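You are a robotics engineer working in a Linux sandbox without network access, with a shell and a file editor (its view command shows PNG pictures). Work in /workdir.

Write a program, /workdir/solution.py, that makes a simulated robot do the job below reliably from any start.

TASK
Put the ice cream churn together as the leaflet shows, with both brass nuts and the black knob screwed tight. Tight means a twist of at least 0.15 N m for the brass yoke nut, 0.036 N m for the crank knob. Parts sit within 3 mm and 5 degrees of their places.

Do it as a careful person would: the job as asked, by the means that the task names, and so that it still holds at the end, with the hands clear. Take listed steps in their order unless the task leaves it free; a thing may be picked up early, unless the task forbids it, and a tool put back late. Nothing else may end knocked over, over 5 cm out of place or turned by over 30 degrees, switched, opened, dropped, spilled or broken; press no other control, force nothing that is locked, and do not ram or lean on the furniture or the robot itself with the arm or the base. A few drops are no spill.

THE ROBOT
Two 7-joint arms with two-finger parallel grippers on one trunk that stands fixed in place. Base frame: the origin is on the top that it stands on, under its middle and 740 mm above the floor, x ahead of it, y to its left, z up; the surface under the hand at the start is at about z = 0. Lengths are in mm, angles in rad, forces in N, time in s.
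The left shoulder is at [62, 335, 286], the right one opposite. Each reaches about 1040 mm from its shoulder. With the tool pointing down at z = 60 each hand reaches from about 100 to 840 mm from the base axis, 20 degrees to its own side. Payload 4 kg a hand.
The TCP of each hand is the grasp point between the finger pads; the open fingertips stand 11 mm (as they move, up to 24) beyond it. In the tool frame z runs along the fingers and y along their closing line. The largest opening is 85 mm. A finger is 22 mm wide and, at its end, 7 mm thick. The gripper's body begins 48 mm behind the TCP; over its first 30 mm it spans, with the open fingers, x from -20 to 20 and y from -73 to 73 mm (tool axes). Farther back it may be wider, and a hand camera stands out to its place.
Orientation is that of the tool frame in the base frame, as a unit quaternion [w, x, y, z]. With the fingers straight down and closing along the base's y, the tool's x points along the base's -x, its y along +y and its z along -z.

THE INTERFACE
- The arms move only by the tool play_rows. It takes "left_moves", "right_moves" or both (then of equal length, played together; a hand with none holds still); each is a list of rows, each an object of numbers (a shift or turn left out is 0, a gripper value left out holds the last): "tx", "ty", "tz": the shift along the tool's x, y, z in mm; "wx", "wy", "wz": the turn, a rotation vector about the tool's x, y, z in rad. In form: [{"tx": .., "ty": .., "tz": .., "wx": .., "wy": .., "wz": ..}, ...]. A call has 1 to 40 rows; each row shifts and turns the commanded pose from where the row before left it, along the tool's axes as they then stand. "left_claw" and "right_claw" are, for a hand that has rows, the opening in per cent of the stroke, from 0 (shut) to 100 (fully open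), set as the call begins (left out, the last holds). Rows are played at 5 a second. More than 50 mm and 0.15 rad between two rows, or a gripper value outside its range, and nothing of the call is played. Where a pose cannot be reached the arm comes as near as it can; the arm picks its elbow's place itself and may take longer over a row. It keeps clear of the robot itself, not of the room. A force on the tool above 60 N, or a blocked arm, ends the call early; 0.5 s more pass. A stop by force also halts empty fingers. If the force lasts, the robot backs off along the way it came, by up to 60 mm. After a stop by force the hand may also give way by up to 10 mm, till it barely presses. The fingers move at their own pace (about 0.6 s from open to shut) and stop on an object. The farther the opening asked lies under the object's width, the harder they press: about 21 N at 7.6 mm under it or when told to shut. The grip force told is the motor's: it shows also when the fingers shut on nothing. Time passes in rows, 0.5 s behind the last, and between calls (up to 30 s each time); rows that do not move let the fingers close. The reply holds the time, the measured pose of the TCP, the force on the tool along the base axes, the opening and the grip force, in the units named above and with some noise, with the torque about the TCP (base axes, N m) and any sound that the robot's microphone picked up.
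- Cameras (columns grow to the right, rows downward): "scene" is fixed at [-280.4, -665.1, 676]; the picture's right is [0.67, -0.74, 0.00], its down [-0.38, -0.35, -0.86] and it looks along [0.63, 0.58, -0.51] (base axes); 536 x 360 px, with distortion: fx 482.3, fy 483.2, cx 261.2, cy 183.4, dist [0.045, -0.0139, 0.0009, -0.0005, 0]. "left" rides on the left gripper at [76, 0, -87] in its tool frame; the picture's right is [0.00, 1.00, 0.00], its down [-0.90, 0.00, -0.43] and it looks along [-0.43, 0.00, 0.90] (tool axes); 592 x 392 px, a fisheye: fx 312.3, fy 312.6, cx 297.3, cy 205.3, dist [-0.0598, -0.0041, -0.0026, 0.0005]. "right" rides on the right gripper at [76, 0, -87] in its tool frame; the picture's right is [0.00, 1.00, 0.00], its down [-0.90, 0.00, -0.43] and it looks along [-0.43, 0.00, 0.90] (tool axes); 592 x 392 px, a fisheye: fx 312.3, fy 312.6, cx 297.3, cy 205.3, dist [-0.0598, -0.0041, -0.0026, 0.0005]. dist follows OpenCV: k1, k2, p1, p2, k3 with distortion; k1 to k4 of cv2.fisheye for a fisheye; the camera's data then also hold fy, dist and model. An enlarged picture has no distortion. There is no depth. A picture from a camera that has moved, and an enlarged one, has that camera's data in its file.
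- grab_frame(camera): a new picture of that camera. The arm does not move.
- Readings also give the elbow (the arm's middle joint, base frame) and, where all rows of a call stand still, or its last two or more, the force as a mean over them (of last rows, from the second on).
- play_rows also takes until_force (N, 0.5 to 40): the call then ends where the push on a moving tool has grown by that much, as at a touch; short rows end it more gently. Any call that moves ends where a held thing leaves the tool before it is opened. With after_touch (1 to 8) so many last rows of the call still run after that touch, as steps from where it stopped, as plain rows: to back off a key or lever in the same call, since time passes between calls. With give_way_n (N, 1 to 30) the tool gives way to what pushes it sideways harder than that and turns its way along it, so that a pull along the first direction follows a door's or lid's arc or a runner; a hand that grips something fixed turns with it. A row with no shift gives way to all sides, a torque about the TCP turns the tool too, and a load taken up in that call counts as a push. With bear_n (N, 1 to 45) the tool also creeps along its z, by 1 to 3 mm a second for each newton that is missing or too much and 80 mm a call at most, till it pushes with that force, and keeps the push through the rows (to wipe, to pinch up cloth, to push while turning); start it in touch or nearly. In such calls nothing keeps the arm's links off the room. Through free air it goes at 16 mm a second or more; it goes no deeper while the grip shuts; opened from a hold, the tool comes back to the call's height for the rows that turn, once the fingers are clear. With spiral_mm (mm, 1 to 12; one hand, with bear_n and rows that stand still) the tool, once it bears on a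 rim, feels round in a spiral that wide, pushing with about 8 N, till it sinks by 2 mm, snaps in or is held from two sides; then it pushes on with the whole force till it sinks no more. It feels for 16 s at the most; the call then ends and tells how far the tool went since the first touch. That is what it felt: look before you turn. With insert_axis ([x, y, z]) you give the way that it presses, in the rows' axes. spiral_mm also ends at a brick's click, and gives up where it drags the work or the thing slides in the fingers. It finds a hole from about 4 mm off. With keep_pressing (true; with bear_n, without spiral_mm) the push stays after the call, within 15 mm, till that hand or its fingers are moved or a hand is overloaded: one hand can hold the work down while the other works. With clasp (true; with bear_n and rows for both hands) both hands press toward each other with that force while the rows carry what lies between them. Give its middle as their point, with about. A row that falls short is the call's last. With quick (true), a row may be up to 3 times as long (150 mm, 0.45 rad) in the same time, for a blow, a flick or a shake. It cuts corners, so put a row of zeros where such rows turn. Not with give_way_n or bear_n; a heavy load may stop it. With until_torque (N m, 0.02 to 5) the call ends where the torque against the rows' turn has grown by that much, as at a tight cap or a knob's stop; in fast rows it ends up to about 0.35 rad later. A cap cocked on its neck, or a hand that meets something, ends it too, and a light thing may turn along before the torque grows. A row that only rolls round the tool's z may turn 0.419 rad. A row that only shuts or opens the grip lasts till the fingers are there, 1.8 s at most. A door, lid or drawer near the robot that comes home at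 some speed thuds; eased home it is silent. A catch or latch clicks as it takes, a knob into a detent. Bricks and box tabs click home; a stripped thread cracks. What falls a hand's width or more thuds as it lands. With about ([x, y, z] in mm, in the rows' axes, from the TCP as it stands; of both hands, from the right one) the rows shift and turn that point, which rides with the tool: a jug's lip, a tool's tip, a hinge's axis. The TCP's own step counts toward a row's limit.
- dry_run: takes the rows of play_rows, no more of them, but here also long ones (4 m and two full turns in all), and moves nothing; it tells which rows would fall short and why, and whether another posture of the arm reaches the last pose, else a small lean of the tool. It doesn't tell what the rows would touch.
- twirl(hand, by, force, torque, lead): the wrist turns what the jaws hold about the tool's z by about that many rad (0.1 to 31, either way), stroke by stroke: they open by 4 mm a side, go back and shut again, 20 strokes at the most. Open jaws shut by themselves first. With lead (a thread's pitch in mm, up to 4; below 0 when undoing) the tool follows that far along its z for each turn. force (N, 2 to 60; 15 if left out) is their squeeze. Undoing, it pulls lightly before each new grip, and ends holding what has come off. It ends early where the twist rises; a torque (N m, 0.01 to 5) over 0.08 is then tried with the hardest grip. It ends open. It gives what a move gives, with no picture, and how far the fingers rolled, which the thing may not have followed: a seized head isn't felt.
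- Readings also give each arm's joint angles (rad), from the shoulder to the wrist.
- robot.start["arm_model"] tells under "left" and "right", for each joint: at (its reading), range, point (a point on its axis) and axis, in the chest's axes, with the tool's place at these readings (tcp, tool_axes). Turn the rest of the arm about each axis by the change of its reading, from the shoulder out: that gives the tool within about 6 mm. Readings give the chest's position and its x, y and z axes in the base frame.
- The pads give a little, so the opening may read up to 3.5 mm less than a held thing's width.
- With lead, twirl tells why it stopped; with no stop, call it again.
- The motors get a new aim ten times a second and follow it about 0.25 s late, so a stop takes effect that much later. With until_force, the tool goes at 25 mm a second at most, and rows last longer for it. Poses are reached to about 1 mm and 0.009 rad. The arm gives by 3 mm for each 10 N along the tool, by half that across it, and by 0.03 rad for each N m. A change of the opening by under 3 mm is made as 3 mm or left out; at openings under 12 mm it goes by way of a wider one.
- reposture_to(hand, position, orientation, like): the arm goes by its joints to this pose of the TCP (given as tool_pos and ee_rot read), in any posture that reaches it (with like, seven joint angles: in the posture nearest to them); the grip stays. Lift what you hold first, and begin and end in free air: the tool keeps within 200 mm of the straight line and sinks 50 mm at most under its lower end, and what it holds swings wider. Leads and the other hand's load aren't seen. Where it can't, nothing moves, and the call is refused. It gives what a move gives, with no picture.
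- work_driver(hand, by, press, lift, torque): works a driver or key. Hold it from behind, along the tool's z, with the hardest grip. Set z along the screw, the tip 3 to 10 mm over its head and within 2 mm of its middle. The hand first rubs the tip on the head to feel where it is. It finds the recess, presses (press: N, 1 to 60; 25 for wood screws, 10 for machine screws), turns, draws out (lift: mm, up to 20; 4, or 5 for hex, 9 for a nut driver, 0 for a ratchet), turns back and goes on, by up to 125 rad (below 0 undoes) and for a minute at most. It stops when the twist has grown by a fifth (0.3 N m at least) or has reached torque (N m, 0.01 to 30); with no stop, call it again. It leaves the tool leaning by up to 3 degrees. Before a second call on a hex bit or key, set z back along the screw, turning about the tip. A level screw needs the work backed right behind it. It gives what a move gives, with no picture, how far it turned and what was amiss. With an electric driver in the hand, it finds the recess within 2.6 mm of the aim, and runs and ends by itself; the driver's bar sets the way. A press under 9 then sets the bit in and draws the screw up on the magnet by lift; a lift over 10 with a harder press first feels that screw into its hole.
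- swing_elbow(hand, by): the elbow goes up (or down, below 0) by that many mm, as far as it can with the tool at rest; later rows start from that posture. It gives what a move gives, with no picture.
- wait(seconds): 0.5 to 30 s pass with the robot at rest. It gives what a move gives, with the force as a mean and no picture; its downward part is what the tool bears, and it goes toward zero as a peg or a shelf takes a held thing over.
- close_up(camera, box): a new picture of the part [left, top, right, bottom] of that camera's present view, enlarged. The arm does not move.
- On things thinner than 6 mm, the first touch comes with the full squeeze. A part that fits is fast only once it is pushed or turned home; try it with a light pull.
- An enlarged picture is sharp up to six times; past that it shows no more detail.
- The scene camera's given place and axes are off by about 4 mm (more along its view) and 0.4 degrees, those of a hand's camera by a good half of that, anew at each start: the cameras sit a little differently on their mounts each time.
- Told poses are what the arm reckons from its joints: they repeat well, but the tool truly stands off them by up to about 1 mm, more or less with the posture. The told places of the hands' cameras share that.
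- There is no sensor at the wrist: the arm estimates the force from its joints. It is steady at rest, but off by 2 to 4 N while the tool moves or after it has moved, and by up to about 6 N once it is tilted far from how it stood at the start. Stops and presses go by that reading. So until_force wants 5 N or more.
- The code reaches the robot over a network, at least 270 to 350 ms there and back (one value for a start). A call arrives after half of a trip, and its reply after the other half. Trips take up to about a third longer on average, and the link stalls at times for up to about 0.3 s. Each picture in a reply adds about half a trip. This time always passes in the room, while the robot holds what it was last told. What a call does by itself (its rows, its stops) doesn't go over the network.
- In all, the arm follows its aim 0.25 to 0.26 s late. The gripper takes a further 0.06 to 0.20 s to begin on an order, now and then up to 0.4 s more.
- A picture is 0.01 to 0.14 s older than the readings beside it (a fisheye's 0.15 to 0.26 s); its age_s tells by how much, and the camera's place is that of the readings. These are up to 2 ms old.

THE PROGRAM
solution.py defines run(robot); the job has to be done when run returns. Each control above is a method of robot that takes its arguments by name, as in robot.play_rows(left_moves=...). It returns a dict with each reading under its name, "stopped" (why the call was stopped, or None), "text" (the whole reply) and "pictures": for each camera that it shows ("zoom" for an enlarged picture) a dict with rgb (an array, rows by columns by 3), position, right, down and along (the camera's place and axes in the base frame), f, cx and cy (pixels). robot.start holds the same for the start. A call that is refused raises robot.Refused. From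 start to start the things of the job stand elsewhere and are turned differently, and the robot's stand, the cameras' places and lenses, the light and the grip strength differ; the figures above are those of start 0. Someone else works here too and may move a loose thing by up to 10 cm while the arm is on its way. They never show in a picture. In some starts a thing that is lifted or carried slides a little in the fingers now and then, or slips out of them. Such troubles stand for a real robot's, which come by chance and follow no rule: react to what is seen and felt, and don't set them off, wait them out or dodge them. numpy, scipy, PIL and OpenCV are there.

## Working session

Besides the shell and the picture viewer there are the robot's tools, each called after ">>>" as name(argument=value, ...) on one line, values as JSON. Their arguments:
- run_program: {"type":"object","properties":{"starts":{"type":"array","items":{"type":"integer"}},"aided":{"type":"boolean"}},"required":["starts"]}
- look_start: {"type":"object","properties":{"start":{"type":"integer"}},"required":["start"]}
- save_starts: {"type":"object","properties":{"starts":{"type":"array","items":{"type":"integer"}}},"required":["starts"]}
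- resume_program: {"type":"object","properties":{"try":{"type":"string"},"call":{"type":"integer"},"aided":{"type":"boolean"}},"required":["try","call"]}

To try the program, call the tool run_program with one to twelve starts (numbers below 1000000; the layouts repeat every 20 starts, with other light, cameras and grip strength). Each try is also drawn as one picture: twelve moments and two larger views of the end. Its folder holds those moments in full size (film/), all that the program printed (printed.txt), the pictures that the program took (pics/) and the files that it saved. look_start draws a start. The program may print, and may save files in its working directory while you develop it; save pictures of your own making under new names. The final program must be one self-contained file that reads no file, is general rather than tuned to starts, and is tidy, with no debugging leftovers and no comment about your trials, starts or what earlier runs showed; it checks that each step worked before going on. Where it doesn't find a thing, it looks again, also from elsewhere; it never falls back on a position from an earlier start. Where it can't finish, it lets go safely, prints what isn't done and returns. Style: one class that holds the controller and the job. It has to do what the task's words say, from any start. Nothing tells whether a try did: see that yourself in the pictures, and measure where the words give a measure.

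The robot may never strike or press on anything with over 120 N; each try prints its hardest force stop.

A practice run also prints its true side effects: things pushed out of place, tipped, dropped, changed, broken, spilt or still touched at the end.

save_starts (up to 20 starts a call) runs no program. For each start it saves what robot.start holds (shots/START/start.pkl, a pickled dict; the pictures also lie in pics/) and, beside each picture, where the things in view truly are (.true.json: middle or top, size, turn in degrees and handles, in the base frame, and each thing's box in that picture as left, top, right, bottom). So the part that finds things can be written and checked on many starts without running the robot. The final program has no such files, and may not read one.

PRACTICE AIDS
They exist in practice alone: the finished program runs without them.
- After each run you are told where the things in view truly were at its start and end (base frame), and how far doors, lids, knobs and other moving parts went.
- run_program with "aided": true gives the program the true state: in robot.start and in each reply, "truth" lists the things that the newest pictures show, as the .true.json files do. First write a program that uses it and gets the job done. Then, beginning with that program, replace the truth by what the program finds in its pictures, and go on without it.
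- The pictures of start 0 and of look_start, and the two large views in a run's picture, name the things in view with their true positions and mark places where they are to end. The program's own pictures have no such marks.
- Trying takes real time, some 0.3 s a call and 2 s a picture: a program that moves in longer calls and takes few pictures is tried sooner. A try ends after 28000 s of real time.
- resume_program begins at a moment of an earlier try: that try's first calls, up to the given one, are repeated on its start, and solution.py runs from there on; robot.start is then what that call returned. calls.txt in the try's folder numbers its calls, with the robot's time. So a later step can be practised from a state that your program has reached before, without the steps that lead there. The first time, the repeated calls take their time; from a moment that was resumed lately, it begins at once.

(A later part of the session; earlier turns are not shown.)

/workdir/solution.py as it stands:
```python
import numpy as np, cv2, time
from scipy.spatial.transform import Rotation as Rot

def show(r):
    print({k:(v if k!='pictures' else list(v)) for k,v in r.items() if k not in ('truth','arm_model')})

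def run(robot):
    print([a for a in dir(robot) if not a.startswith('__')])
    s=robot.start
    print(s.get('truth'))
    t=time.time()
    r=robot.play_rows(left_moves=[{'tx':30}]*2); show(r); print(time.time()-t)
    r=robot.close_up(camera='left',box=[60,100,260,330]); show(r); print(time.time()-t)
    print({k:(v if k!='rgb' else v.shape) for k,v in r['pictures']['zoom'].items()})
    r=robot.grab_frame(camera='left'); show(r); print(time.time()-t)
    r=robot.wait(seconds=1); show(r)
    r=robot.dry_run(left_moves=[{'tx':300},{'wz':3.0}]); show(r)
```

```bash
cd /workdir; ls -R runs/003_start0 | head -50; cat runs/003_start0/printed.txt | cut -c1-3000; cat runs/003_start0/calls.txt
```

```text
runs/003_start0:
calls.txt
film
film.png
pics
printed.txt
solution.py

runs/003_start0/film:
00_0s.png
01_0s.png
02_0s.png
03_0s.png
04_0s.png
05_0s.png
06_4s.png
07_4s.png
08_4s.png
09_4s.png
10_4s.png
11_4s.png

runs/003_start0/pics:
000_left.json
000_left.png
000_right.json
000_right.png
000_scene.json
000_scene.png
002_zoom.json
002_zoom.png
003_left.json
003_left.png
['Refused', '_answer', '_n', 'start']
[{'name': 'ice cream pail', 'centre': [293.0, -42.0, 72.0], 'size': [202.0, 144.0, 144.0], 'yaw': 21.0, 'tilt': 0, 'foot_top_z': [0.0, 144.0]}, {'name': 'cream can', 'centre': [333.0, 259.0, 63.0], 'size': [58.0, 58.0, 108.0], 'yaw': 179.0, 'tilt': 0, 'foot_top_z': [9.0, 117.0]}, {'name': 'ice cream dasher', 'centre': [355.0, 164.0, 92.0], 'size': [50.0, 50.0, 165.0], 'yaw': -110.0, 'tilt': 0, 'foot_top_z': [9.0, 174.0]}, {'name': 'can cover', 'centre': [249.0, 254.0, 21.0], 'size': [59.0, 59.0, 24.0], 'yaw': -36.0, 'tilt': 0, 'foot_top_z': [9.0, 33.0]}, {'name': 'churn yoke', 'centre': [396.0, -363.0, 23.0], 'size': [202.0, 49.0, 35.0], 'yaw': 142.0, 'tilt': 3, 'foot_top_z':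 [0.0, 46.0]}, {'name': 'ice cream crank', 'centre': [446.0, -227.0, 12.0], 'size': [78.0, 24.0, 42.0], 'yaw': -88.0, 'tilt': 85, 'foot_top_z': [-5.0, 29.0]}, {'name': 'brass yoke nut', 'centre': [252.0, 160.0, 18.0], 'size': [27.0, 27.0, 17.0], 'yaw': 9.0, 'tilt': 0, 'foot_top_z': [9.0, 26.0]}, {'name': 'brass yoke nut', 'centre': [250.0, -184.0, 18.0], 'size': [27.0, 27.0, 17.0], 'yaw': 35.0, 'tilt': 0, 'foot_top_z': [9.0, 26.0]}, {'name': 'crank knob', 'centre': [237.0, -264.0, 24.0], 'size': [26.0, 26.0, 29.0], 'yaw': -94.0, 'tilt': 0, 'foot_top_z': [9.0, 38.0]}, {'name': 'churn leaflet', 'centre': [565.0, -40.0, 133.0], 'size': [420.0, 193.0, 265.0], 'yaw': -90.0, 'tilt': 0, 'foot_top_z': [0.0, 265.0]}, {'name': 'right churn board', 'centre': [297.0, -279.0, 5.0], 'size': [200.0, 220.0, 9.0], 'yaw': -94.0, 'tilt': 0, 'foot_top_z': [0.0, 9.0]}, {'name': 'left churn board', 'centre': [311.0, 204.0, 5.0], 'size': [200.0, 220.0, 9.0], 'yaw': -91.0, 'tilt': 0, 'foot_top_z': [0.0, 9.0]}]
{'stopped': None, 'text': "clock: 1.1\nleft_tool_pos: [398.0, 48.3, 390.7]\nleft_ee_rot: [0.003, -0.001, 1.0, 0.0]\nleft_wrist_force: [0.0, -2.3, -0.6]\nleft_wrist_torque: [0.33, 0.19, 0.1]\nleft_gripper_width: 85.2\nleft_grasp_force: 0.0\nleft_joint angles: [0.508, 0.318, -0.281, 1.222, 0.089, 1.611, 2.368]\nleft_elbow: [176.0, 272.1, 685.9]\nright_tool_pos: [414.7, -351.7, 337.6]\nright_ee_rot: [0.001, 0.0, 1.0, 0.0]\nright_wrist_force: [0.1, 0.2, 0.2]\nright_wrist_torque: [-0.05, 0.03, -0.02]\nright_gripper_width: 85.2\nright_grasp_force: 0.1\nright_joint angles: [2.011, -0.67, 1.319, 1.67, 0.648, 1.646, 2.442]\nright_elbow: [178.0, -557.9, 620.1]\nleft joints allow a turn about the tool's z of: [0.698, -5.76]\nchest position: [0.0, 0.1, 285.9]\nchest axes: [[1.0, 0.0, 0.0], [0.0, 1.0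, 0.0], [0.0, 0.0, 1.0]]", 'clock': 1.1, 'left_tool_pos': [398.0, 48.3, 390.7], 'left_ee_rot': [0.003, -0.001, 1.0, 0.0], 'left_wrist_force': [0.0, -2.3, -0.6], 'left_wrist_torque': [0.33, 0.19, 0.1], 'left_gripper_width': 85.2, 'left_grasp_force': 0.0, 'left_joint angles': [0.508, 0.318, -0.281, 1.222, 0.089, 1.611, 2.368], 'left_elbow': [176.0, 272.1, 685.9], 'right_tool_pos': [414.7, -351.7, 337.6], 'right_ee_rot': [0.001, 0.0, 1.0, 0.0], 'right_wrist_force': [0.1, 0.2, 0.2], 'right_wrist_torque': [-0.05, 0.03, -0.02], 'right_gripper_width': 85.2, 'right_grasp_force': 0.1, 'right_joint angles': [2.011, -0.67, 1.319, 1.67, 0.648, 1.646, 2.442], 'right_elbow': [178.0, -557.9, 620.1], "left joints allow a turn about the tool's z of": [0.698, -5.76], 'chest position': [0.0, 0.1, 285.9], 'chest axes': [[1.0, 0.0, 0.0], [0.0, 1.0, 0.0], [0.0, 0.0, 1.0]], 'pictures': []}
0.3853428363800049
{'stopped': None, 'text': '1.76 times; it has an f, cx and cy of its own', '1.76 times; it has an f, cx and cy of its own': '', 'pictures': ['zoom']}
1.230989694595337
{'position': array([321.7,  48. , 478.4]), 'right': array([-0.0037,  1.    ,  0.0015]), 'down': array([0.9016, 0.0027, 0.4324]), 'along': array([ 0.4324,  0.003 , -0.9016]), 'f': 549.4, 'cx': 639.3, 'cy': 265.8, 'age_s': 0.184, 'rgb': (592, 592, 3)}
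{'stopped': None, 'text': 'taken', 'taken': '', 'pictures': ['left']}
2.1810977458953857
{'stopped': None, 'text': 'clock: 4.0\nleft_tool_pos: [398.0, 48.3, 390.7]\nleft_ee_rot: [0.001, -0.002, 1.0, 0.0]\nleft_wrist_force: [0.0, -2.4, -0.7]\nleft_mean force: [-0.06, -2.36, -0.74]\nleft_wrist_torque: [0.33, 0.19, 0.1]\nleft_gripper_width: 85.2\nleft_grasp_force: 0.1\nleft_joint angles: [0.506, 0.319, -0.281, 1.22, 0.087, 1.613, 2.37]\nleft_elbow: [176.8, 272.0, 685.9]\nright_tool_pos: [414.6, -351.7, 337.6]\nright_ee_rot: [0.001, 0.001, 1.0, 0.0]\nright_wrist_force: [0.1, 0.1, 0.2]\nright_mean force: [0.12, 0.19, 0.2]\nright_wrist_torque: [-0.01, 0.02, -0.04]\nright_gripper_width: 85.2\nright_grasp_force: 0.1\nright_joint angles: [2.011, -0.67, 1.319, 1.67, 0.648, 1.646, 2.442]\nright_elbow: [178.0, -557.9, 620.1]\nchest position: [0.0, 0.1, 285.9]\nchest axes: [[1.0, 0.0, 0.0], [0.0, 1.0, 0.0], [0.0, 0.0, 1.0]]', 'clock': 4.0, 'left_tool_pos': [398.0, 48.3, 390.7], 'left_ee_rot': [0.001, -0.002, 1.0, 0.0], 'left_wrist_force': [0.0, -2.4, -0.7], 'left_mean force': [-0.06, -2.36, -0.74], 'left_wrist_torque': [0.33, 0.19, 0.1], 'left_gripper_width': 85.2, 'left_grasp_force': 0.1, 'left_joint angles': [0.506, 0.319, -0.281, 1.22, 0.087, 1.613, 2.37], 'left_elbow': [176.8, 272.0, 685.9], 'right_tool_pos': [414.6, -351.7, 337.6], 'right_ee_rot': [0.001, 0.001, 1.0, 0.0], 'right_wrist_force': [0.1, 0.1, 0.2], 'right_mean force': [0.12, 0.19, 0.2], 'right_wrist_torque': [-0.01, 0.02, -0.04], 'right_gripper_width': 85.2, 'right_grasp_force': 0.1, 'right_joint angles': [2.011, -0.67, 1.319, 1.67, 0.648, 1.646, 2.442], 'right_elbow': [178.0, -557.9, 620.1], 'chest position': [0.0, 0.1, 285.9], 'chest axes': [[1.0, 0.0, 0.0], [0.0, 1.0, 0.0], [0.0, 0.0, 1.0]], 'pictures': []}
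{'stopped': None, 'text': 'left hand would fall short: row 2 (row 2: joint 6, 7 at its end (1 is at the shoulder); short by 2.0 mm and 0.401 rad; another posture of the arm reaches the last pose)', 'left hand would fall short': 'row 2 (row 2: joint 6, 7 at its end (1 is at the shoulder); short by 2.0 mm and 0.401 rad; another posture of the arm reaches the last pose)', 'pictures': []}
1 1.1 s play_rows
2 1.4 s close_up
3 1.9 s grab_frame
4 4.0 s wait
5 4.3 s dry_run
```

View /workdir/runs/003_start0/film.png

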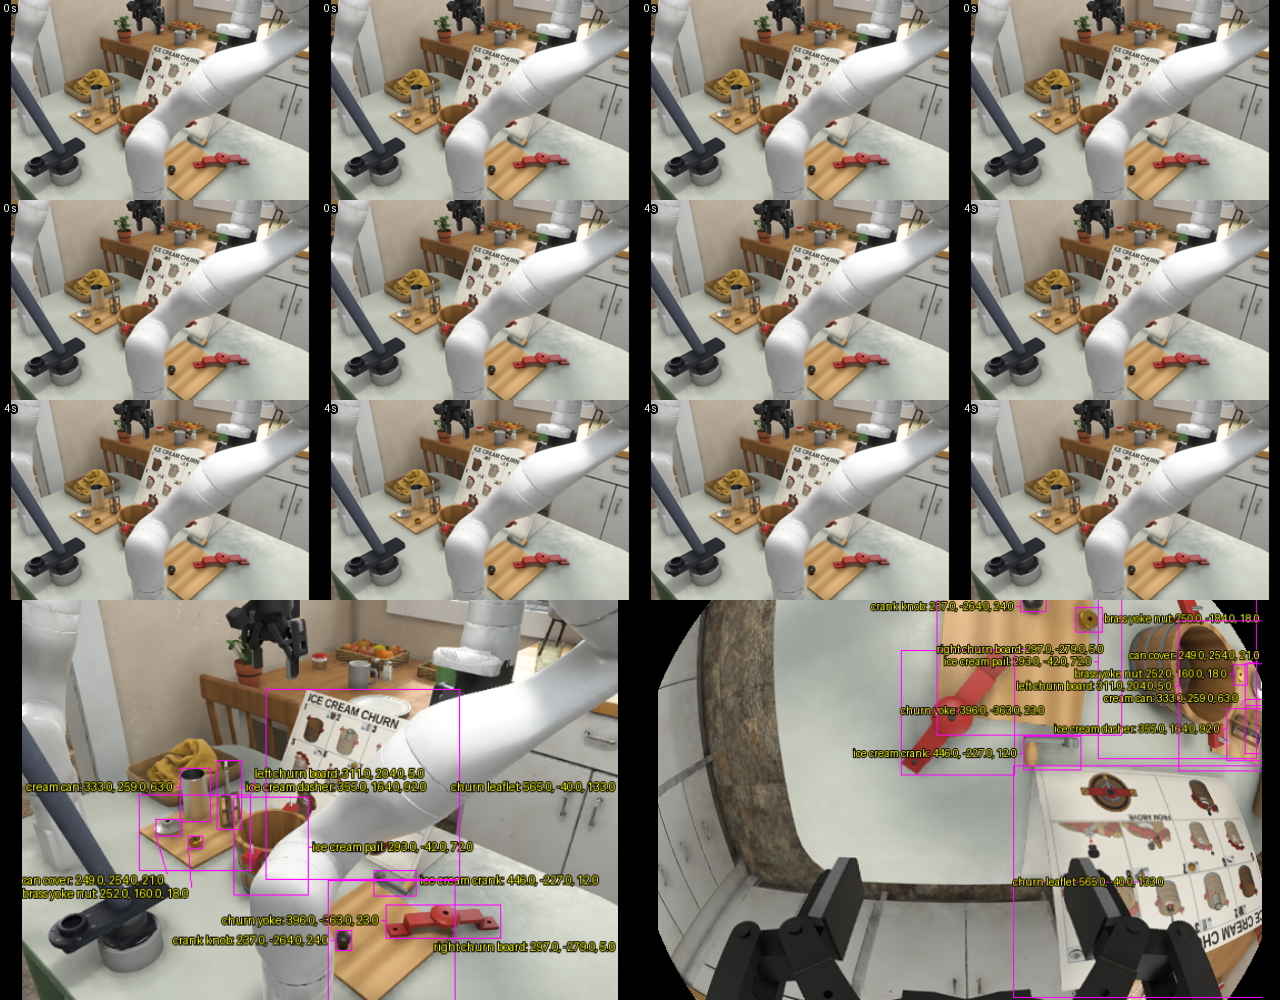

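```bash
mkdir -p /workdir/dev; cd /workdir; cat > dev/lib0.py <<'EOF'
import numpy as np, cv2, time, pickle
from scipy.spatial.transform import Rotation as Rot
np.set_printoptions(precision=2,suppress=True,linewidth=160)
DOWN=np.diag([-1.,1,-1])
CAMP=np.array([76.,0,-87]); 
CAMR=np.array([[0,1,0],[-0.9018,0,-0.4322],[-0.4322,0,0.9018]]).T
def rz(a): return Rot.from_rotvec([0,0,a]).as_matrix()
def ry(a): return Rot.from_rotvec([0,a,0]).as_matrix()
def rx(a): return Rot.from_rotvec([a,0,0]).as_matrix()
def down(deg): return rz(np.radians(deg))@DOWN
class B:
    def __init__(s,robot):
        s.r=robot; s.last=dict(robot.start); s.truth={}; s.upd(robot.start); s.n=0
    def upd(s,r):
        for k,v in r.items(): s.last[k]=v
        for t in r.get('truth') or []:
            n=t['name']
            if n=='brass yoke nut': n+=' L' if t['centre'][1]>100 else ' R'
            s.truth[n]=t
        return r
    def pose(s,h):
        q=s.last[h+'_ee_rot']
        return np.array(s.last[h+'_tool_pos'],float),Rot.from_quat([*q[1:],q[0]]).as_matrix()
    def rep(s,h,tag=''):
        l=s.last
        print(tag,h,'t',l['clock'],'p',l[h+'_tool_pos'],'q',l[h+'_ee_rot'],'F',l[h+'_wrist_force'],'T',l[h+'_wrist_torque'],'w',l[h+'_gripper_width'],'g',l[h+'_grasp_force'],'J',l[h+'_joint angles'],'stop',l['stopped'], s.extra())
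    def extra(s):
        return [x for x in s.last['text'].split('\n') if not any(x.startswith(p) for p in ('left_','right_','chest','clock','left joints','right joints'))]
    def rows(s,h,p,R,step=40,ang=0.13):
        p0,R0=s.pose(h)
        if R is None: R=R0
        rv=Rot.from_matrix(R0.T@R).as_rotvec()
        d=np.array(p,float)-p0
        n=int(max(1,np.ceil(np.linalg.norm(d)/step),np.ceil(np.linalg.norm(rv)/ang)))
        out=[]
        for i in range(n):
            Ri=R0@Rot.from_rotvec(rv*i/n).as_matrix()
            t=Ri.T@d/n
            out.append(dict(zip(('tx','ty','tz','wx','wy','wz'),map(float,[*t,*(rv/n)]))))
        return out
    def go(s,h,p,R=None,step=40,ang=0.13,claw=None,**kw):
        rows=s.rows(h,p,R,step,ang)
        if claw is not None: kw[h+'_claw']=claw
        for i in range(0,len(rows),40):
            r=s.upd(s.r.play_rows(**{h+'_moves':rows[i:i+40]},**kw))
            if r['stopped']: break
        return r
    def play(s,h,rows,claw=None,**kw):
        if claw is not None: kw[h+'_claw']=claw
        return s.upd(s.r.play_rows(**{h+'_moves':rows},**kw))
    def grip(s,h,c): return s.play(h,[{'tx':0}],claw=c)
    def camgo(s,h,target,dist,R,**kw):
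        along=R@CAMR[:,2]
        c=np.array(target,float)-along*dist
        return s.go(h,c-R@CAMP,R,**kw)
    def shot(s,h,name=None,box=None):
        if box is None: r=s.r.grab_frame(camera=h); p=r['pictures'][h]
        else: r=s.r.close_up(camera=h,box=[int(b) for b in box]); p=r['pictures']['zoom']
        s.upd({k:v for k,v in r.items() if k=='truth'})
        if name:
            cv2.imwrite(name+'.png',p['rgb'][:,:,::-1]); pickle.dump((p,dict(s.truth),{k:v for k,v in s.last.items() if k not in('pictures',)}),open(name+'.pkl','wb'))
        return p
    def wait(s,t=0.5): return s.upd(s.r.wait(seconds=t))
EOF
cat > dev/e1.py <<'EOF'
def run(robot):
    b=B(robot)
    b.go('right',[350,-400,380],down(0)); b.rep('right')
    R=ry(-0.6)@down(0)
    b.camgo('left',[540,-40,135],330,R); b.rep('left'); b.wait()
    b.shot('left','leaf')
    for i,(x,y) in enumerate([(100,50),(280,50),(100,170),(280,170)]):
        b.shot('left',f'leaf{i}',[x,y,x+210,y+140])
EOF
cat dev/lib0.py dev/e1.py > solution.py
```

```text
(no output)
```

>>> run_program(starts=[0], aided=true)

```text
start 0: the program ran to its end; ended at 7 s after 8 calls; force stops 0; side effects: none; picture: runs/004_start0/film.png
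truly, at the start (base frame, mm): ice cream pail middle [293.0, -42.0, 72.0], turned 21.0 degrees; cream can middle [333.0, 259.0, 63.0], turned 179.0 degrees; ice cream dasher middle [355.0, 164.0, 92.0], turned -110.0 degrees; can cover middle [249.0, 254.0, 21.0], turned -36.0 degrees; churn yoke middle [396.0, -363.0, 23.0], turned 142.0 degrees; ice cream crank middle [446.0, -227.0, 12.0], turned -88.0 degrees; brass yoke nut middle [252.0, 160.0, 18.0], turned 9.0 degrees; brass yoke nut middle [250.0, -184.0, 18.0], turned 35.0 degrees; crank knob middle [237.0, -264.0, 24.0], turned -94.0 degrees; churn leaflet middle [565.0, -40.0, 133.0], turned -90.0 degrees; right churn board middle [297.0, -279.0, 5.0], turned -94.0 degrees; left churn board middle [311.0, 204.0, 5.0], turned -91.0 degrees
truly, at the end (base frame, mm): ice cream pail middle [293.0, -42.0, 72.0], turned 21.0 degrees; cream can middle [333.0, 259.0, 63.0], turned 179.0 degrees; ice cream dasher middle [355.0, 164.0, 92.0], turned -110.0 degrees; can cover middle [249.0, 254.0, 21.0], turned -36.0 degrees; churn yoke middle [396.0, -363.0, 23.0], turned 142.0 degrees; ice cream crank middle [446.0, -227.0, 12.0], turned -88.0 degrees; brass yoke nut middle [252.0, 160.0, 18.0], turned 9.0 degrees; brass yoke nut middle [250.0, -184.0, 18.0], turned 35.0 degrees; crank knob middle [237.0, -264.0, 24.0], turned -94.0 degrees; churn leaflet middle [565.0, -40.0, 133.0], turned -90.0 degrees; right churn board middle [297.0, -279.0, 5.0], turned -94.0 degrees; left churn board middle [311.0, 204.0, 5.0], turned -91.0 degrees
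 right t 1.3 p [349.6, -400.7, 380.5] q [0.003, 0.0, 1.0, 0.002] F [1.2, 0.0, -2.2] T [0.05, 0.3, 0.18] w 85.2 g 0.1 J [1.709, -0.679, 1.045, 1.688, 0.592, 1.789, 2.51] stop None []
 left t 3.3 p [366.4, -39.5, 271.4] q [0.296, -0.003, 0.955, 0.0] F [-0.9, -2.9, -2.1] T [0.57, -0.17, 0.1] w 85.2 g 0.0 J [1.189, 0.298, -0.047, 1.812, 0.731, 0.955, 1.491] stop None []
```

```bash
cd /workdir; ls runs/004_start0; python3 -c "
import cv2,numpy as np
ims=[cv2.imread(f'runs/004_start0/leaf{i}.png') for i in range(4)]
print([i.shape for i in ims])
im=np.vstack([np.hstack(ims[:2]),np.hstack(ims[2:])])[::-1,::-1]
cv2.imwrite('tmp/a.png',cv2.resize(im,None,fx=1.5,fy=1.5,interpolation=cv2.INTER_CUBIC))
cv2.imwrite('tmp/b.png',cv2.resize(cv2.imread('runs/004_start0/leaf.png')[::-1,::-1],None,fx=2,fy=2,interpolation=cv2.INTER_CUBIC))"
```

```text
calls.txt
film
film.png
leaf.pkl
leaf.png
leaf0.pkl
leaf0.png
leaf1.pkl
leaf1.png
leaf2.pkl
leaf2.png
leaf3.pkl
leaf3.png
pics
printed.txt
solution.py
[(592, 592, 3), (592, 592, 3), (592, 592, 3), (592, 592, 3)]
```

View /workdir/tmp/a.png

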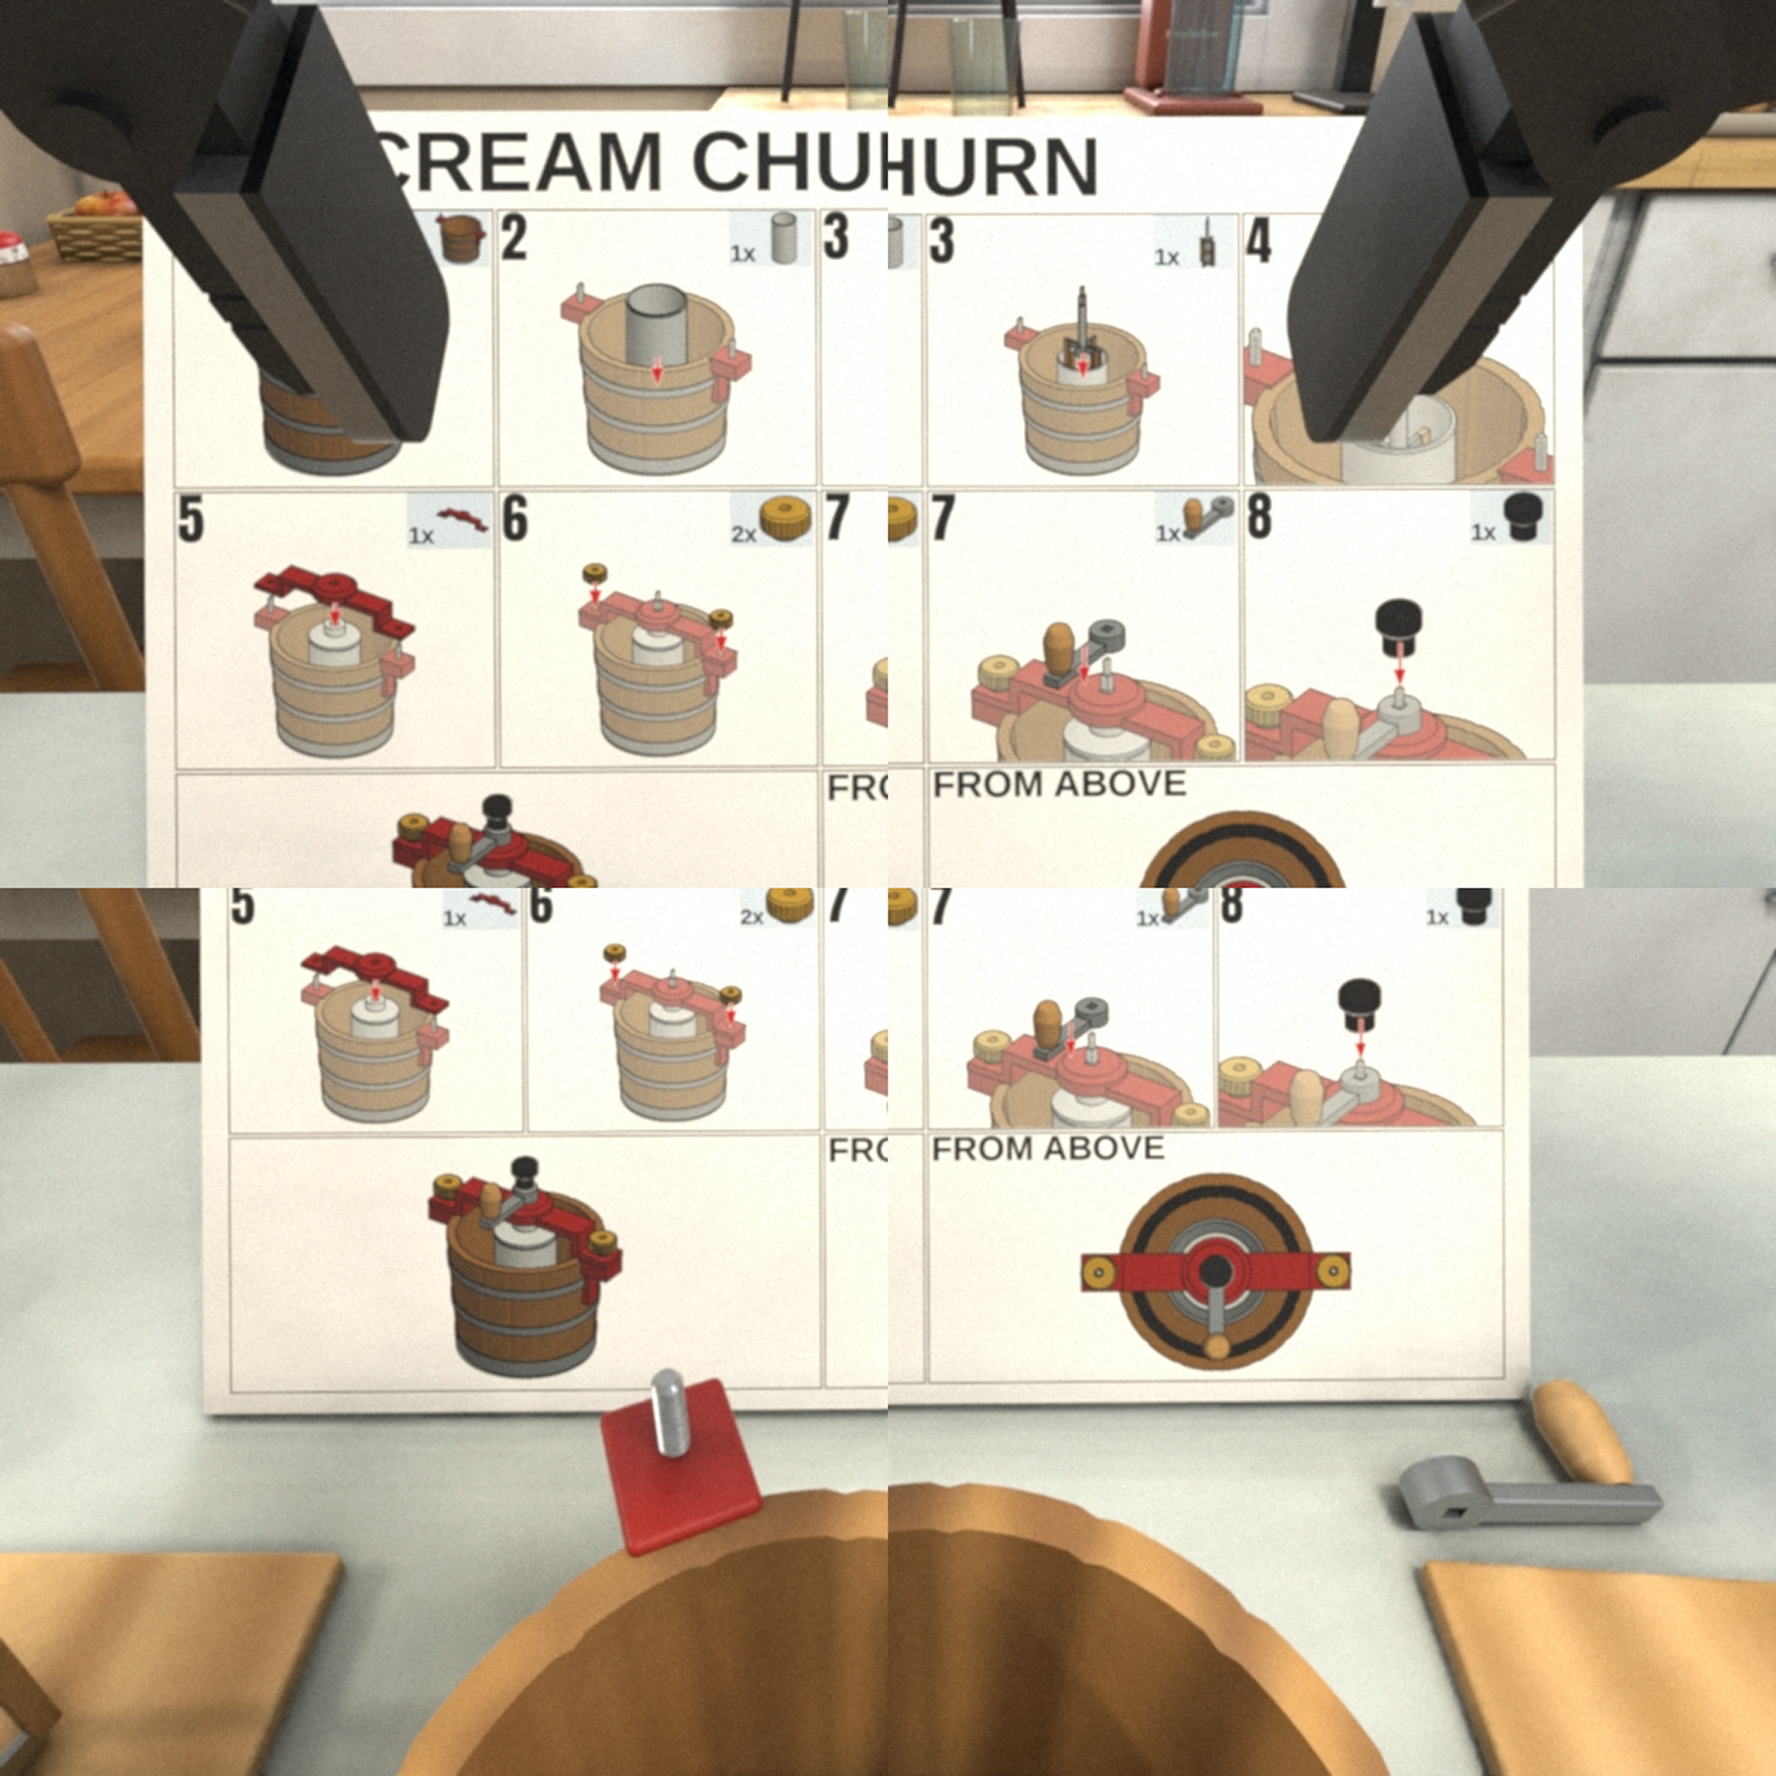

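View /workdir/tmp/b.png

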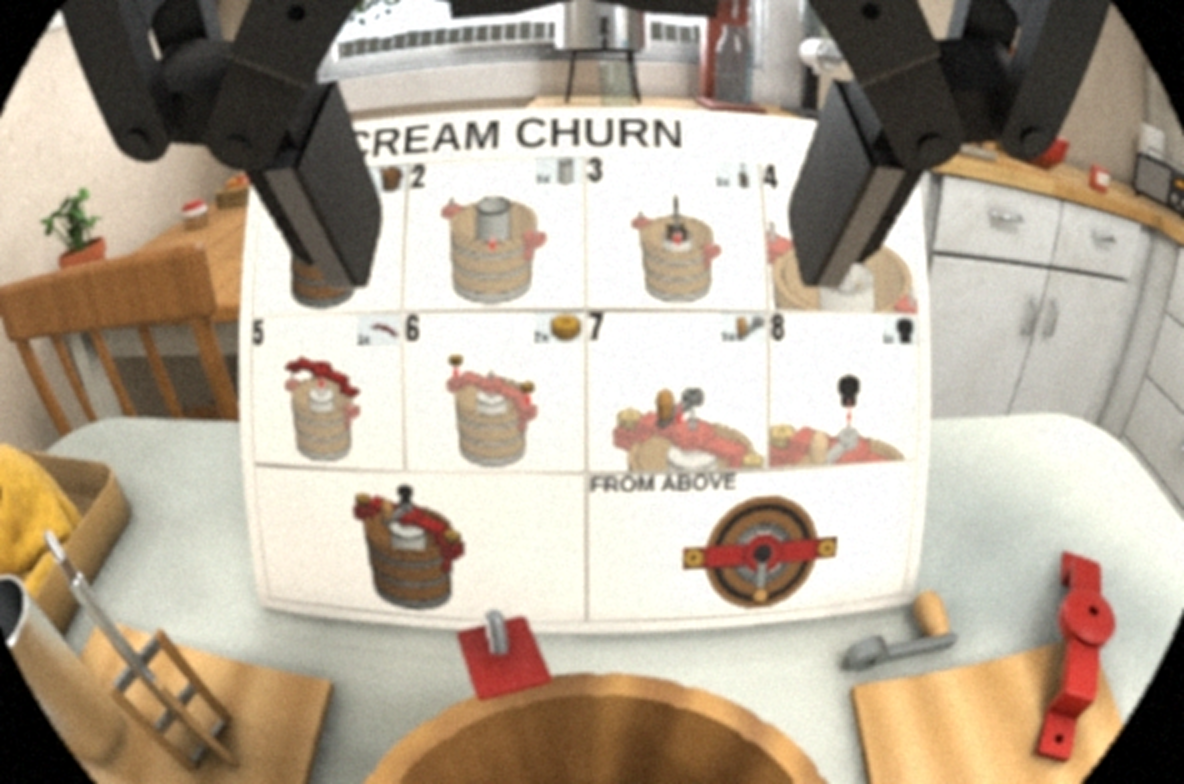

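```bash
cd /workdir; cat >> dev/lib0.py <<'EOF'
def project(p,X):
    X=np.atleast_2d(X)-p['position']
    x,y,z=X@p['right'],X@p['down'],X@p['along']
    if p.get('model')=='fisheye':
        r=np.hypot(x,y)+1e-9; th=np.arctan2(r,z); k=p['dist']
        td=th*(1+k[0]*th**2+k[1]*th**4+k[2]*th**6+k[3]*th**8)
        a,c=td*x/r,td*y/r
    elif p.get('model')=='radial':
        a,c=x/z,y/z; r2=a*a+c*c; k=p['dist']; g=1+k[0]*r2+k[1]*r2**2+k[4]*r2**3
        a,c=a*g+2*k[2]*a*c+k[3]*(r2+2*a*a),c*g+k[2]*(r2+2*c*c)+2*k[3]*a*c
    else: a,c=x/z,y/z
    return np.c_[p['cx']+p['f']*a,p['cy']+p.get('fy',p['f'])*c]
def campic(b,h):
    p,R=b.pose(h); C=R@CAMR; d=dict(b.r.start['pictures'][h]); d.update(position=p+R@CAMP,right=C[:,0],down=C[:,1],along=C[:,2]); return d
def zoom(b,h,X,rad,name):
    c=campic(b,h); uv=project(c,X)[0]; r=max(49,c['f']*rad/np.linalg.norm(X-c['position']))
    r=min(r,190); u=np.clip(uv[0],r,592-r); v=np.clip(uv[1],r,392-r)
    return b.shot(h,name,[u-r,v-r,u+r,v+r])
EOF
cat > dev/e1.py <<'EOF'
def run(robot):
    b=B(robot)
    T={k:np.array(v['centre']) for k,v in b.truth.items()}
    print(T)
    def view(h,n,name,yaw,pitch,dist,rad,off=(0,0,0)):
        R=rz(np.radians(yaw))@ry(np.radians(pitch))@down(0)
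        X=T[n]+off
        p,R0=b.pose(h)
        b.go(h,[p[0],p[1],max(p[2],260)],R0)
        c=X-R@CAMR[:,2]*dist-R@CAMP
        b.go(h,[c[0],c[1],max(c[2],260)],R)
        b.go(h,c,R); b.wait(); b.rep(h,name)
        zoom(b,h,X,rad,name)
    b.go('right',[350,-450,380],down(0))
    view('left','ice cream pail','pail_top',0,25.6,330,115)
    zoom(b,'left',T['ice cream pail']-[0,0,60],50,'pail_in')
    view('left','ice cream pail','pail_obl',0,5,330,115)
    zoom(b,'left',T['ice cream pail']-[0,0,60],50,'pail_in2')
    view('left','cream can','can_top',0,25.6,260,45)
    view('left','ice cream dasher','dash_top',0,25.6,260,45)
    view('left','can cover','cover_top',0,25.6,280,35)
    view('left','brass yoke nut L','nut_top',0,25.6,280,20)
    view('left','ice cream dasher','dash_obl',0,-20,300,90)
    zoom(b,'left',T['ice cream dasher']+[0,0,60],30,'dash_obl_top')
    zoom(b,'left',T['ice cream dasher']-[0,0,45],55,'dash_obl_bot')
    zoom(b,'left',T['can cover'],40,'cover_obl')
    zoom(b,'left',T['cream can'],70,'can_obl')
    b.go('left',[300,350,400],down(0))
    view('right','churn yoke','yoke_top',0,25.6,280,110)
    view('right','crank knob','knob_top',0,25.6,200,20)
    view('right','crank knob','knob_obl',0,-15,200,20)
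    view('right','brass yoke nut R','nut_obl',0,-15,200,20)
    view('right','ice cream crank','crank_top',0,10,250,50)
    view('right','churn yoke','yoke_obl',30,-30,250,110)
    p,R=b.pose('right'); b.go('right',[350,-350,350],down(0))
EOF
cat dev/lib0.py dev/e1.py > solution.py
cat > dev/mont.py <<'EOF'
import sys,cv2,numpy as np,glob,os
def mont(files,out,cols=3,size=592,flip=False):
    ims=[]
    for f in files:
        im=cv2.imread(f)
        if im is None: continue
        if flip: im=im[::-1,::-1].copy()
        s=size/max(im.shape[:2]); im=cv2.resize(im,None,fx=s,fy=s,interpolation=cv2.INTER_AREA if s<1 else cv2.INTER_CUBIC)
        cv2.putText(im,os.path.basename(f)[:-4],(5,18),0,0.6,(255,0,255),2); ims.append(im)
    H=max(i.shape[0] for i in ims); W=max(i.shape[1] for i in ims)
    ims=[cv2.copyMakeBorder(i,0,H-i.shape[0],0,W-i.shape[1],0) for i in ims]
    while len(ims)%cols: ims.append(ims[0]*0)
    cv2.imwrite(out,np.vstack([np.hstack(ims[i:i+cols]) for i in range(0,len(ims),cols)]))
if __name__=='__main__':
    mont(sys.argv[4:],sys.argv[1],int(sys.argv[2]),int(sys.argv[3]),flip=bool(os.environ.get('FLIP')))
EOF
```

```text
(no output)
```

>>> run_program(starts=[0], aided=true)

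```text
start 0: the program ran to its end; ended at 100 s after 74 calls; force stops 0; side effects: none; picture: runs/005_start0/film.png
truly, at the start (base frame, mm): ice cream pail middle [293.0, -42.0, 72.0], turned 21.0 degrees; cream can middle [333.0, 259.0, 63.0], turned 179.0 degrees; ice cream dasher middle [355.0, 164.0, 92.0], turned -110.0 degrees; can cover middle [249.0, 254.0, 21.0], turned -36.0 degrees; churn yoke middle [396.0, -363.0, 23.0], turned 142.0 degrees; ice cream crank middle [446.0, -227.0, 12.0], turned -88.0 degrees; brass yoke nut middle [252.0, 160.0, 18.0], turned 9.0 degrees; brass yoke nut middle [250.0, -184.0, 18.0], turned 35.0 degrees; crank knob middle [237.0, -264.0, 24.0], turned -94.0 degrees; churn leaflet middle [565.0, -40.0, 133.0], turned -90.0 degrees; right churn board middle [297.0, -279.0, 5.0], turned -94.0 degrees; left churn board middle [311.0, 204.0, 5.0], turned -91.0 degrees
truly, at the end (base frame, mm): ice cream pail middle [293.0, -42.0, 72.0], turned 21.0 degrees; cream can middle [333.0, 259.0, 63.0], turned 179.0 degrees; ice cream dasher middle [355.0, 164.0, 92.0], turned -110.0 degrees; can cover middle [249.0, 254.0, 21.0], turned -36.0 degrees; churn yoke middle [396.0, -363.0, 23.0], turned 142.0 degrees; ice cream crank middle [446.0, -227.0, 12.0], turned -88.0 degrees; brass yoke nut middle [252.0, 160.0, 18.0], turned 9.0 degrees; brass yoke nut middle [250.0, -184.0, 18.0], turned 35.0 degrees; crank knob middle [237.0, -264.0, 24.0], turned -94.0 degrees; right churn board middle [297.0, -279.0, 5.0], turned -94.0 degrees; small yellow t-shirt middle [433.0, 430.0, 38.0], its own corners (two of the hem, then the upper outer ends) [[433.0, 418.0, 27.0], [447.0, 436.0, 5.0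], [374.0, 452.0, 5.0], [515.0, 470.0, 7.0]], the middle of its top edge [440.0, 491.0, 5.0], 18% lying open; ironing basket middle [430.0, 437.0, 23.0], turned 0.0 degrees; left churn board middle [311.0, 204.0, 5.0], turned -91.0 degrees
, 0.975, 0.001] F [0.0, -1.4, 0.8] T [0.28, 0.18, 0.08] w 85.2 g 0.0 J [0.567, 0.63, -0.354, 1.164, -0.136, 1.667, 2.258] stop None []
pail_obl left t 12.9 p [245.3, -43.1, 287.9] q [-0.044, 0.0, 0.999, 0.002] F [-1.3, -2.7, -0.1] T [0.38, -0.05, 0.03] w 85.2 g 0.1 J [0.789, 0.339, -0.368, 1.539, 0.044, 1.326, 1.991] stop None []
can_top left t 20.2 p [364.0, 258.8, 211.9] q [-0.222, 0.0, 0.975, 0.001] F [-0.8, -1.2, 2.0] T [0.14, -0.06, 0.16] w 85.2 g 0.1 J [0.073, 0.454, -0.122, 1.707, -0.03, 1.424, 2.957] stop None []
dash_top left t 27.3 p [385.1, 162.7, 241.1] q [-0.223, 0.004, 0.975, 0.002] F [-0.3, -1.2, 0.4] T [0.19, 0.21, 0.11] w 85.2 g 0.0 J [0.246, 0.517, -0.161, 1.496, -0.087, 1.552, 2.766] stop None []
cover_top left t 33.0 p [280.1, 253.7, 190.1] q [-0.22, 0.0, 0.976, 0.0] F [-1.4, -3.7, -0.6] T [0.56, 0.05, 0.01] w 85.2 g 0.1 J [0.108, 0.326, -0.127, 2.004, -0.063, 1.248, 2.936] stop None []
nut_top left t 39.1 p [282.8, 160.6, 187.0] q [-0.223, 0.0, 0.975, -0.001] F [-0.8, -1.1, 0.6] T [0.11, 0.06, 0.21] w 85.2 g 0.1 J [0.288, 0.403, -0.201, 1.901, -0.136, 1.248, 2.721] stop None []
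dash_obl left t 45.6 p [241.2, 163.4, 245.9] q [0.172, -0.001, 0.985, 0.0] F [0.2, -0.9, -1.3] T [0.18, 0.13, 0.07] w 85.2 g 0.2 J [0.421, -0.241, -0.545, 2.3, 0.209, 0.86, 2.053] stop None []
yoke_top right t 57.6 p [427.5, -362.5, 191.0] q [-0.221, 0.001, 0.975, -0.001] F [1.2, -1.5, -0.8] T [0.23, 0.26, -0.01] w 85.2 g 0.1 J [2.377, -1.025, 1.745, 1.562, 0.728, 1.768, 2.428] stop None []
knob_top right t 64.2 p [267.4, -262.4, 112.1] q [-0.224, 0.003, 0.975, 0.004] F [-0.1, 1.2, -0.3] T [-0.32, 0.01, 0.19] w 85.2 g 0.0 J [2.461, -0.934, 1.813, 2.171, 0.651, 1.216, 2.051] stop None []
knob_obl right t 70.8 p [202.5, -264.4, 233.4] q [0.128, 0.0, 0.992, 0.001] F [1.5, -0.6, 0.2] T [0.11, 0.4, 0.18] w 85.2 g 0.2 J [1.634, -0.579, 0.361, 2.477, 0.48, 1.189, 1.646] stop None []
nut_obl right t 80.1 p [215.7, -183.3, 153.0] q [0.131, 0.0, 0.991, -0.001] F [-0.9, -0.2, 0.1] T [0.07, 0.11, 0.2] w 85.2 g 0.0 J [-0.408, -0.14, -1.309, 2.532, 0.154, 0.489, 2.101] stop None []
crank_top right t 87.5 p [439.2, -225.8, 154.9] q [-0.086, -0.002, 0.996, 0.001] F [-0.1, -0.8, 0.4] T [0.02, 0.0, 0.02] w 85.2 g 0.1 J [-0.038, 0.532, -0.396, 1.744, 0.159, 1.072, 2.733] stop None []
yoke_obl right t 97.5 p [312.8, -412.6, 139.1] q [0.248, -0.252, 0.933, 0.07] F [-0.2, -0.3, -1.5] T [0.05, 0.16, 0.12] w 85.2 g 0.1 J [-1.892, 0.984, -1.707, 2.529, 1.143, 0.653, 3.063] stop None []
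```

```bash
cd /workdir/runs/005_start0; FLIP=1 python3 ../../dev/mont.py ../../tmp/a.png 3 592 pail_top.png pail_in.png pail_obl.png pail_in2.png can_top.png dash_top.png cover_top.png nut_top.png dash_obl.png;  FLIP=1 python3 ../../dev/mont.py ../../tmp/b.png 3 592 dash_obl_top.png dash_obl_bot.png cover_obl.png can_obl.png yoke_top.png knob_top.png  nut_obl.png crank_top.png yoke_obl.png
```

```text
(no output)
```

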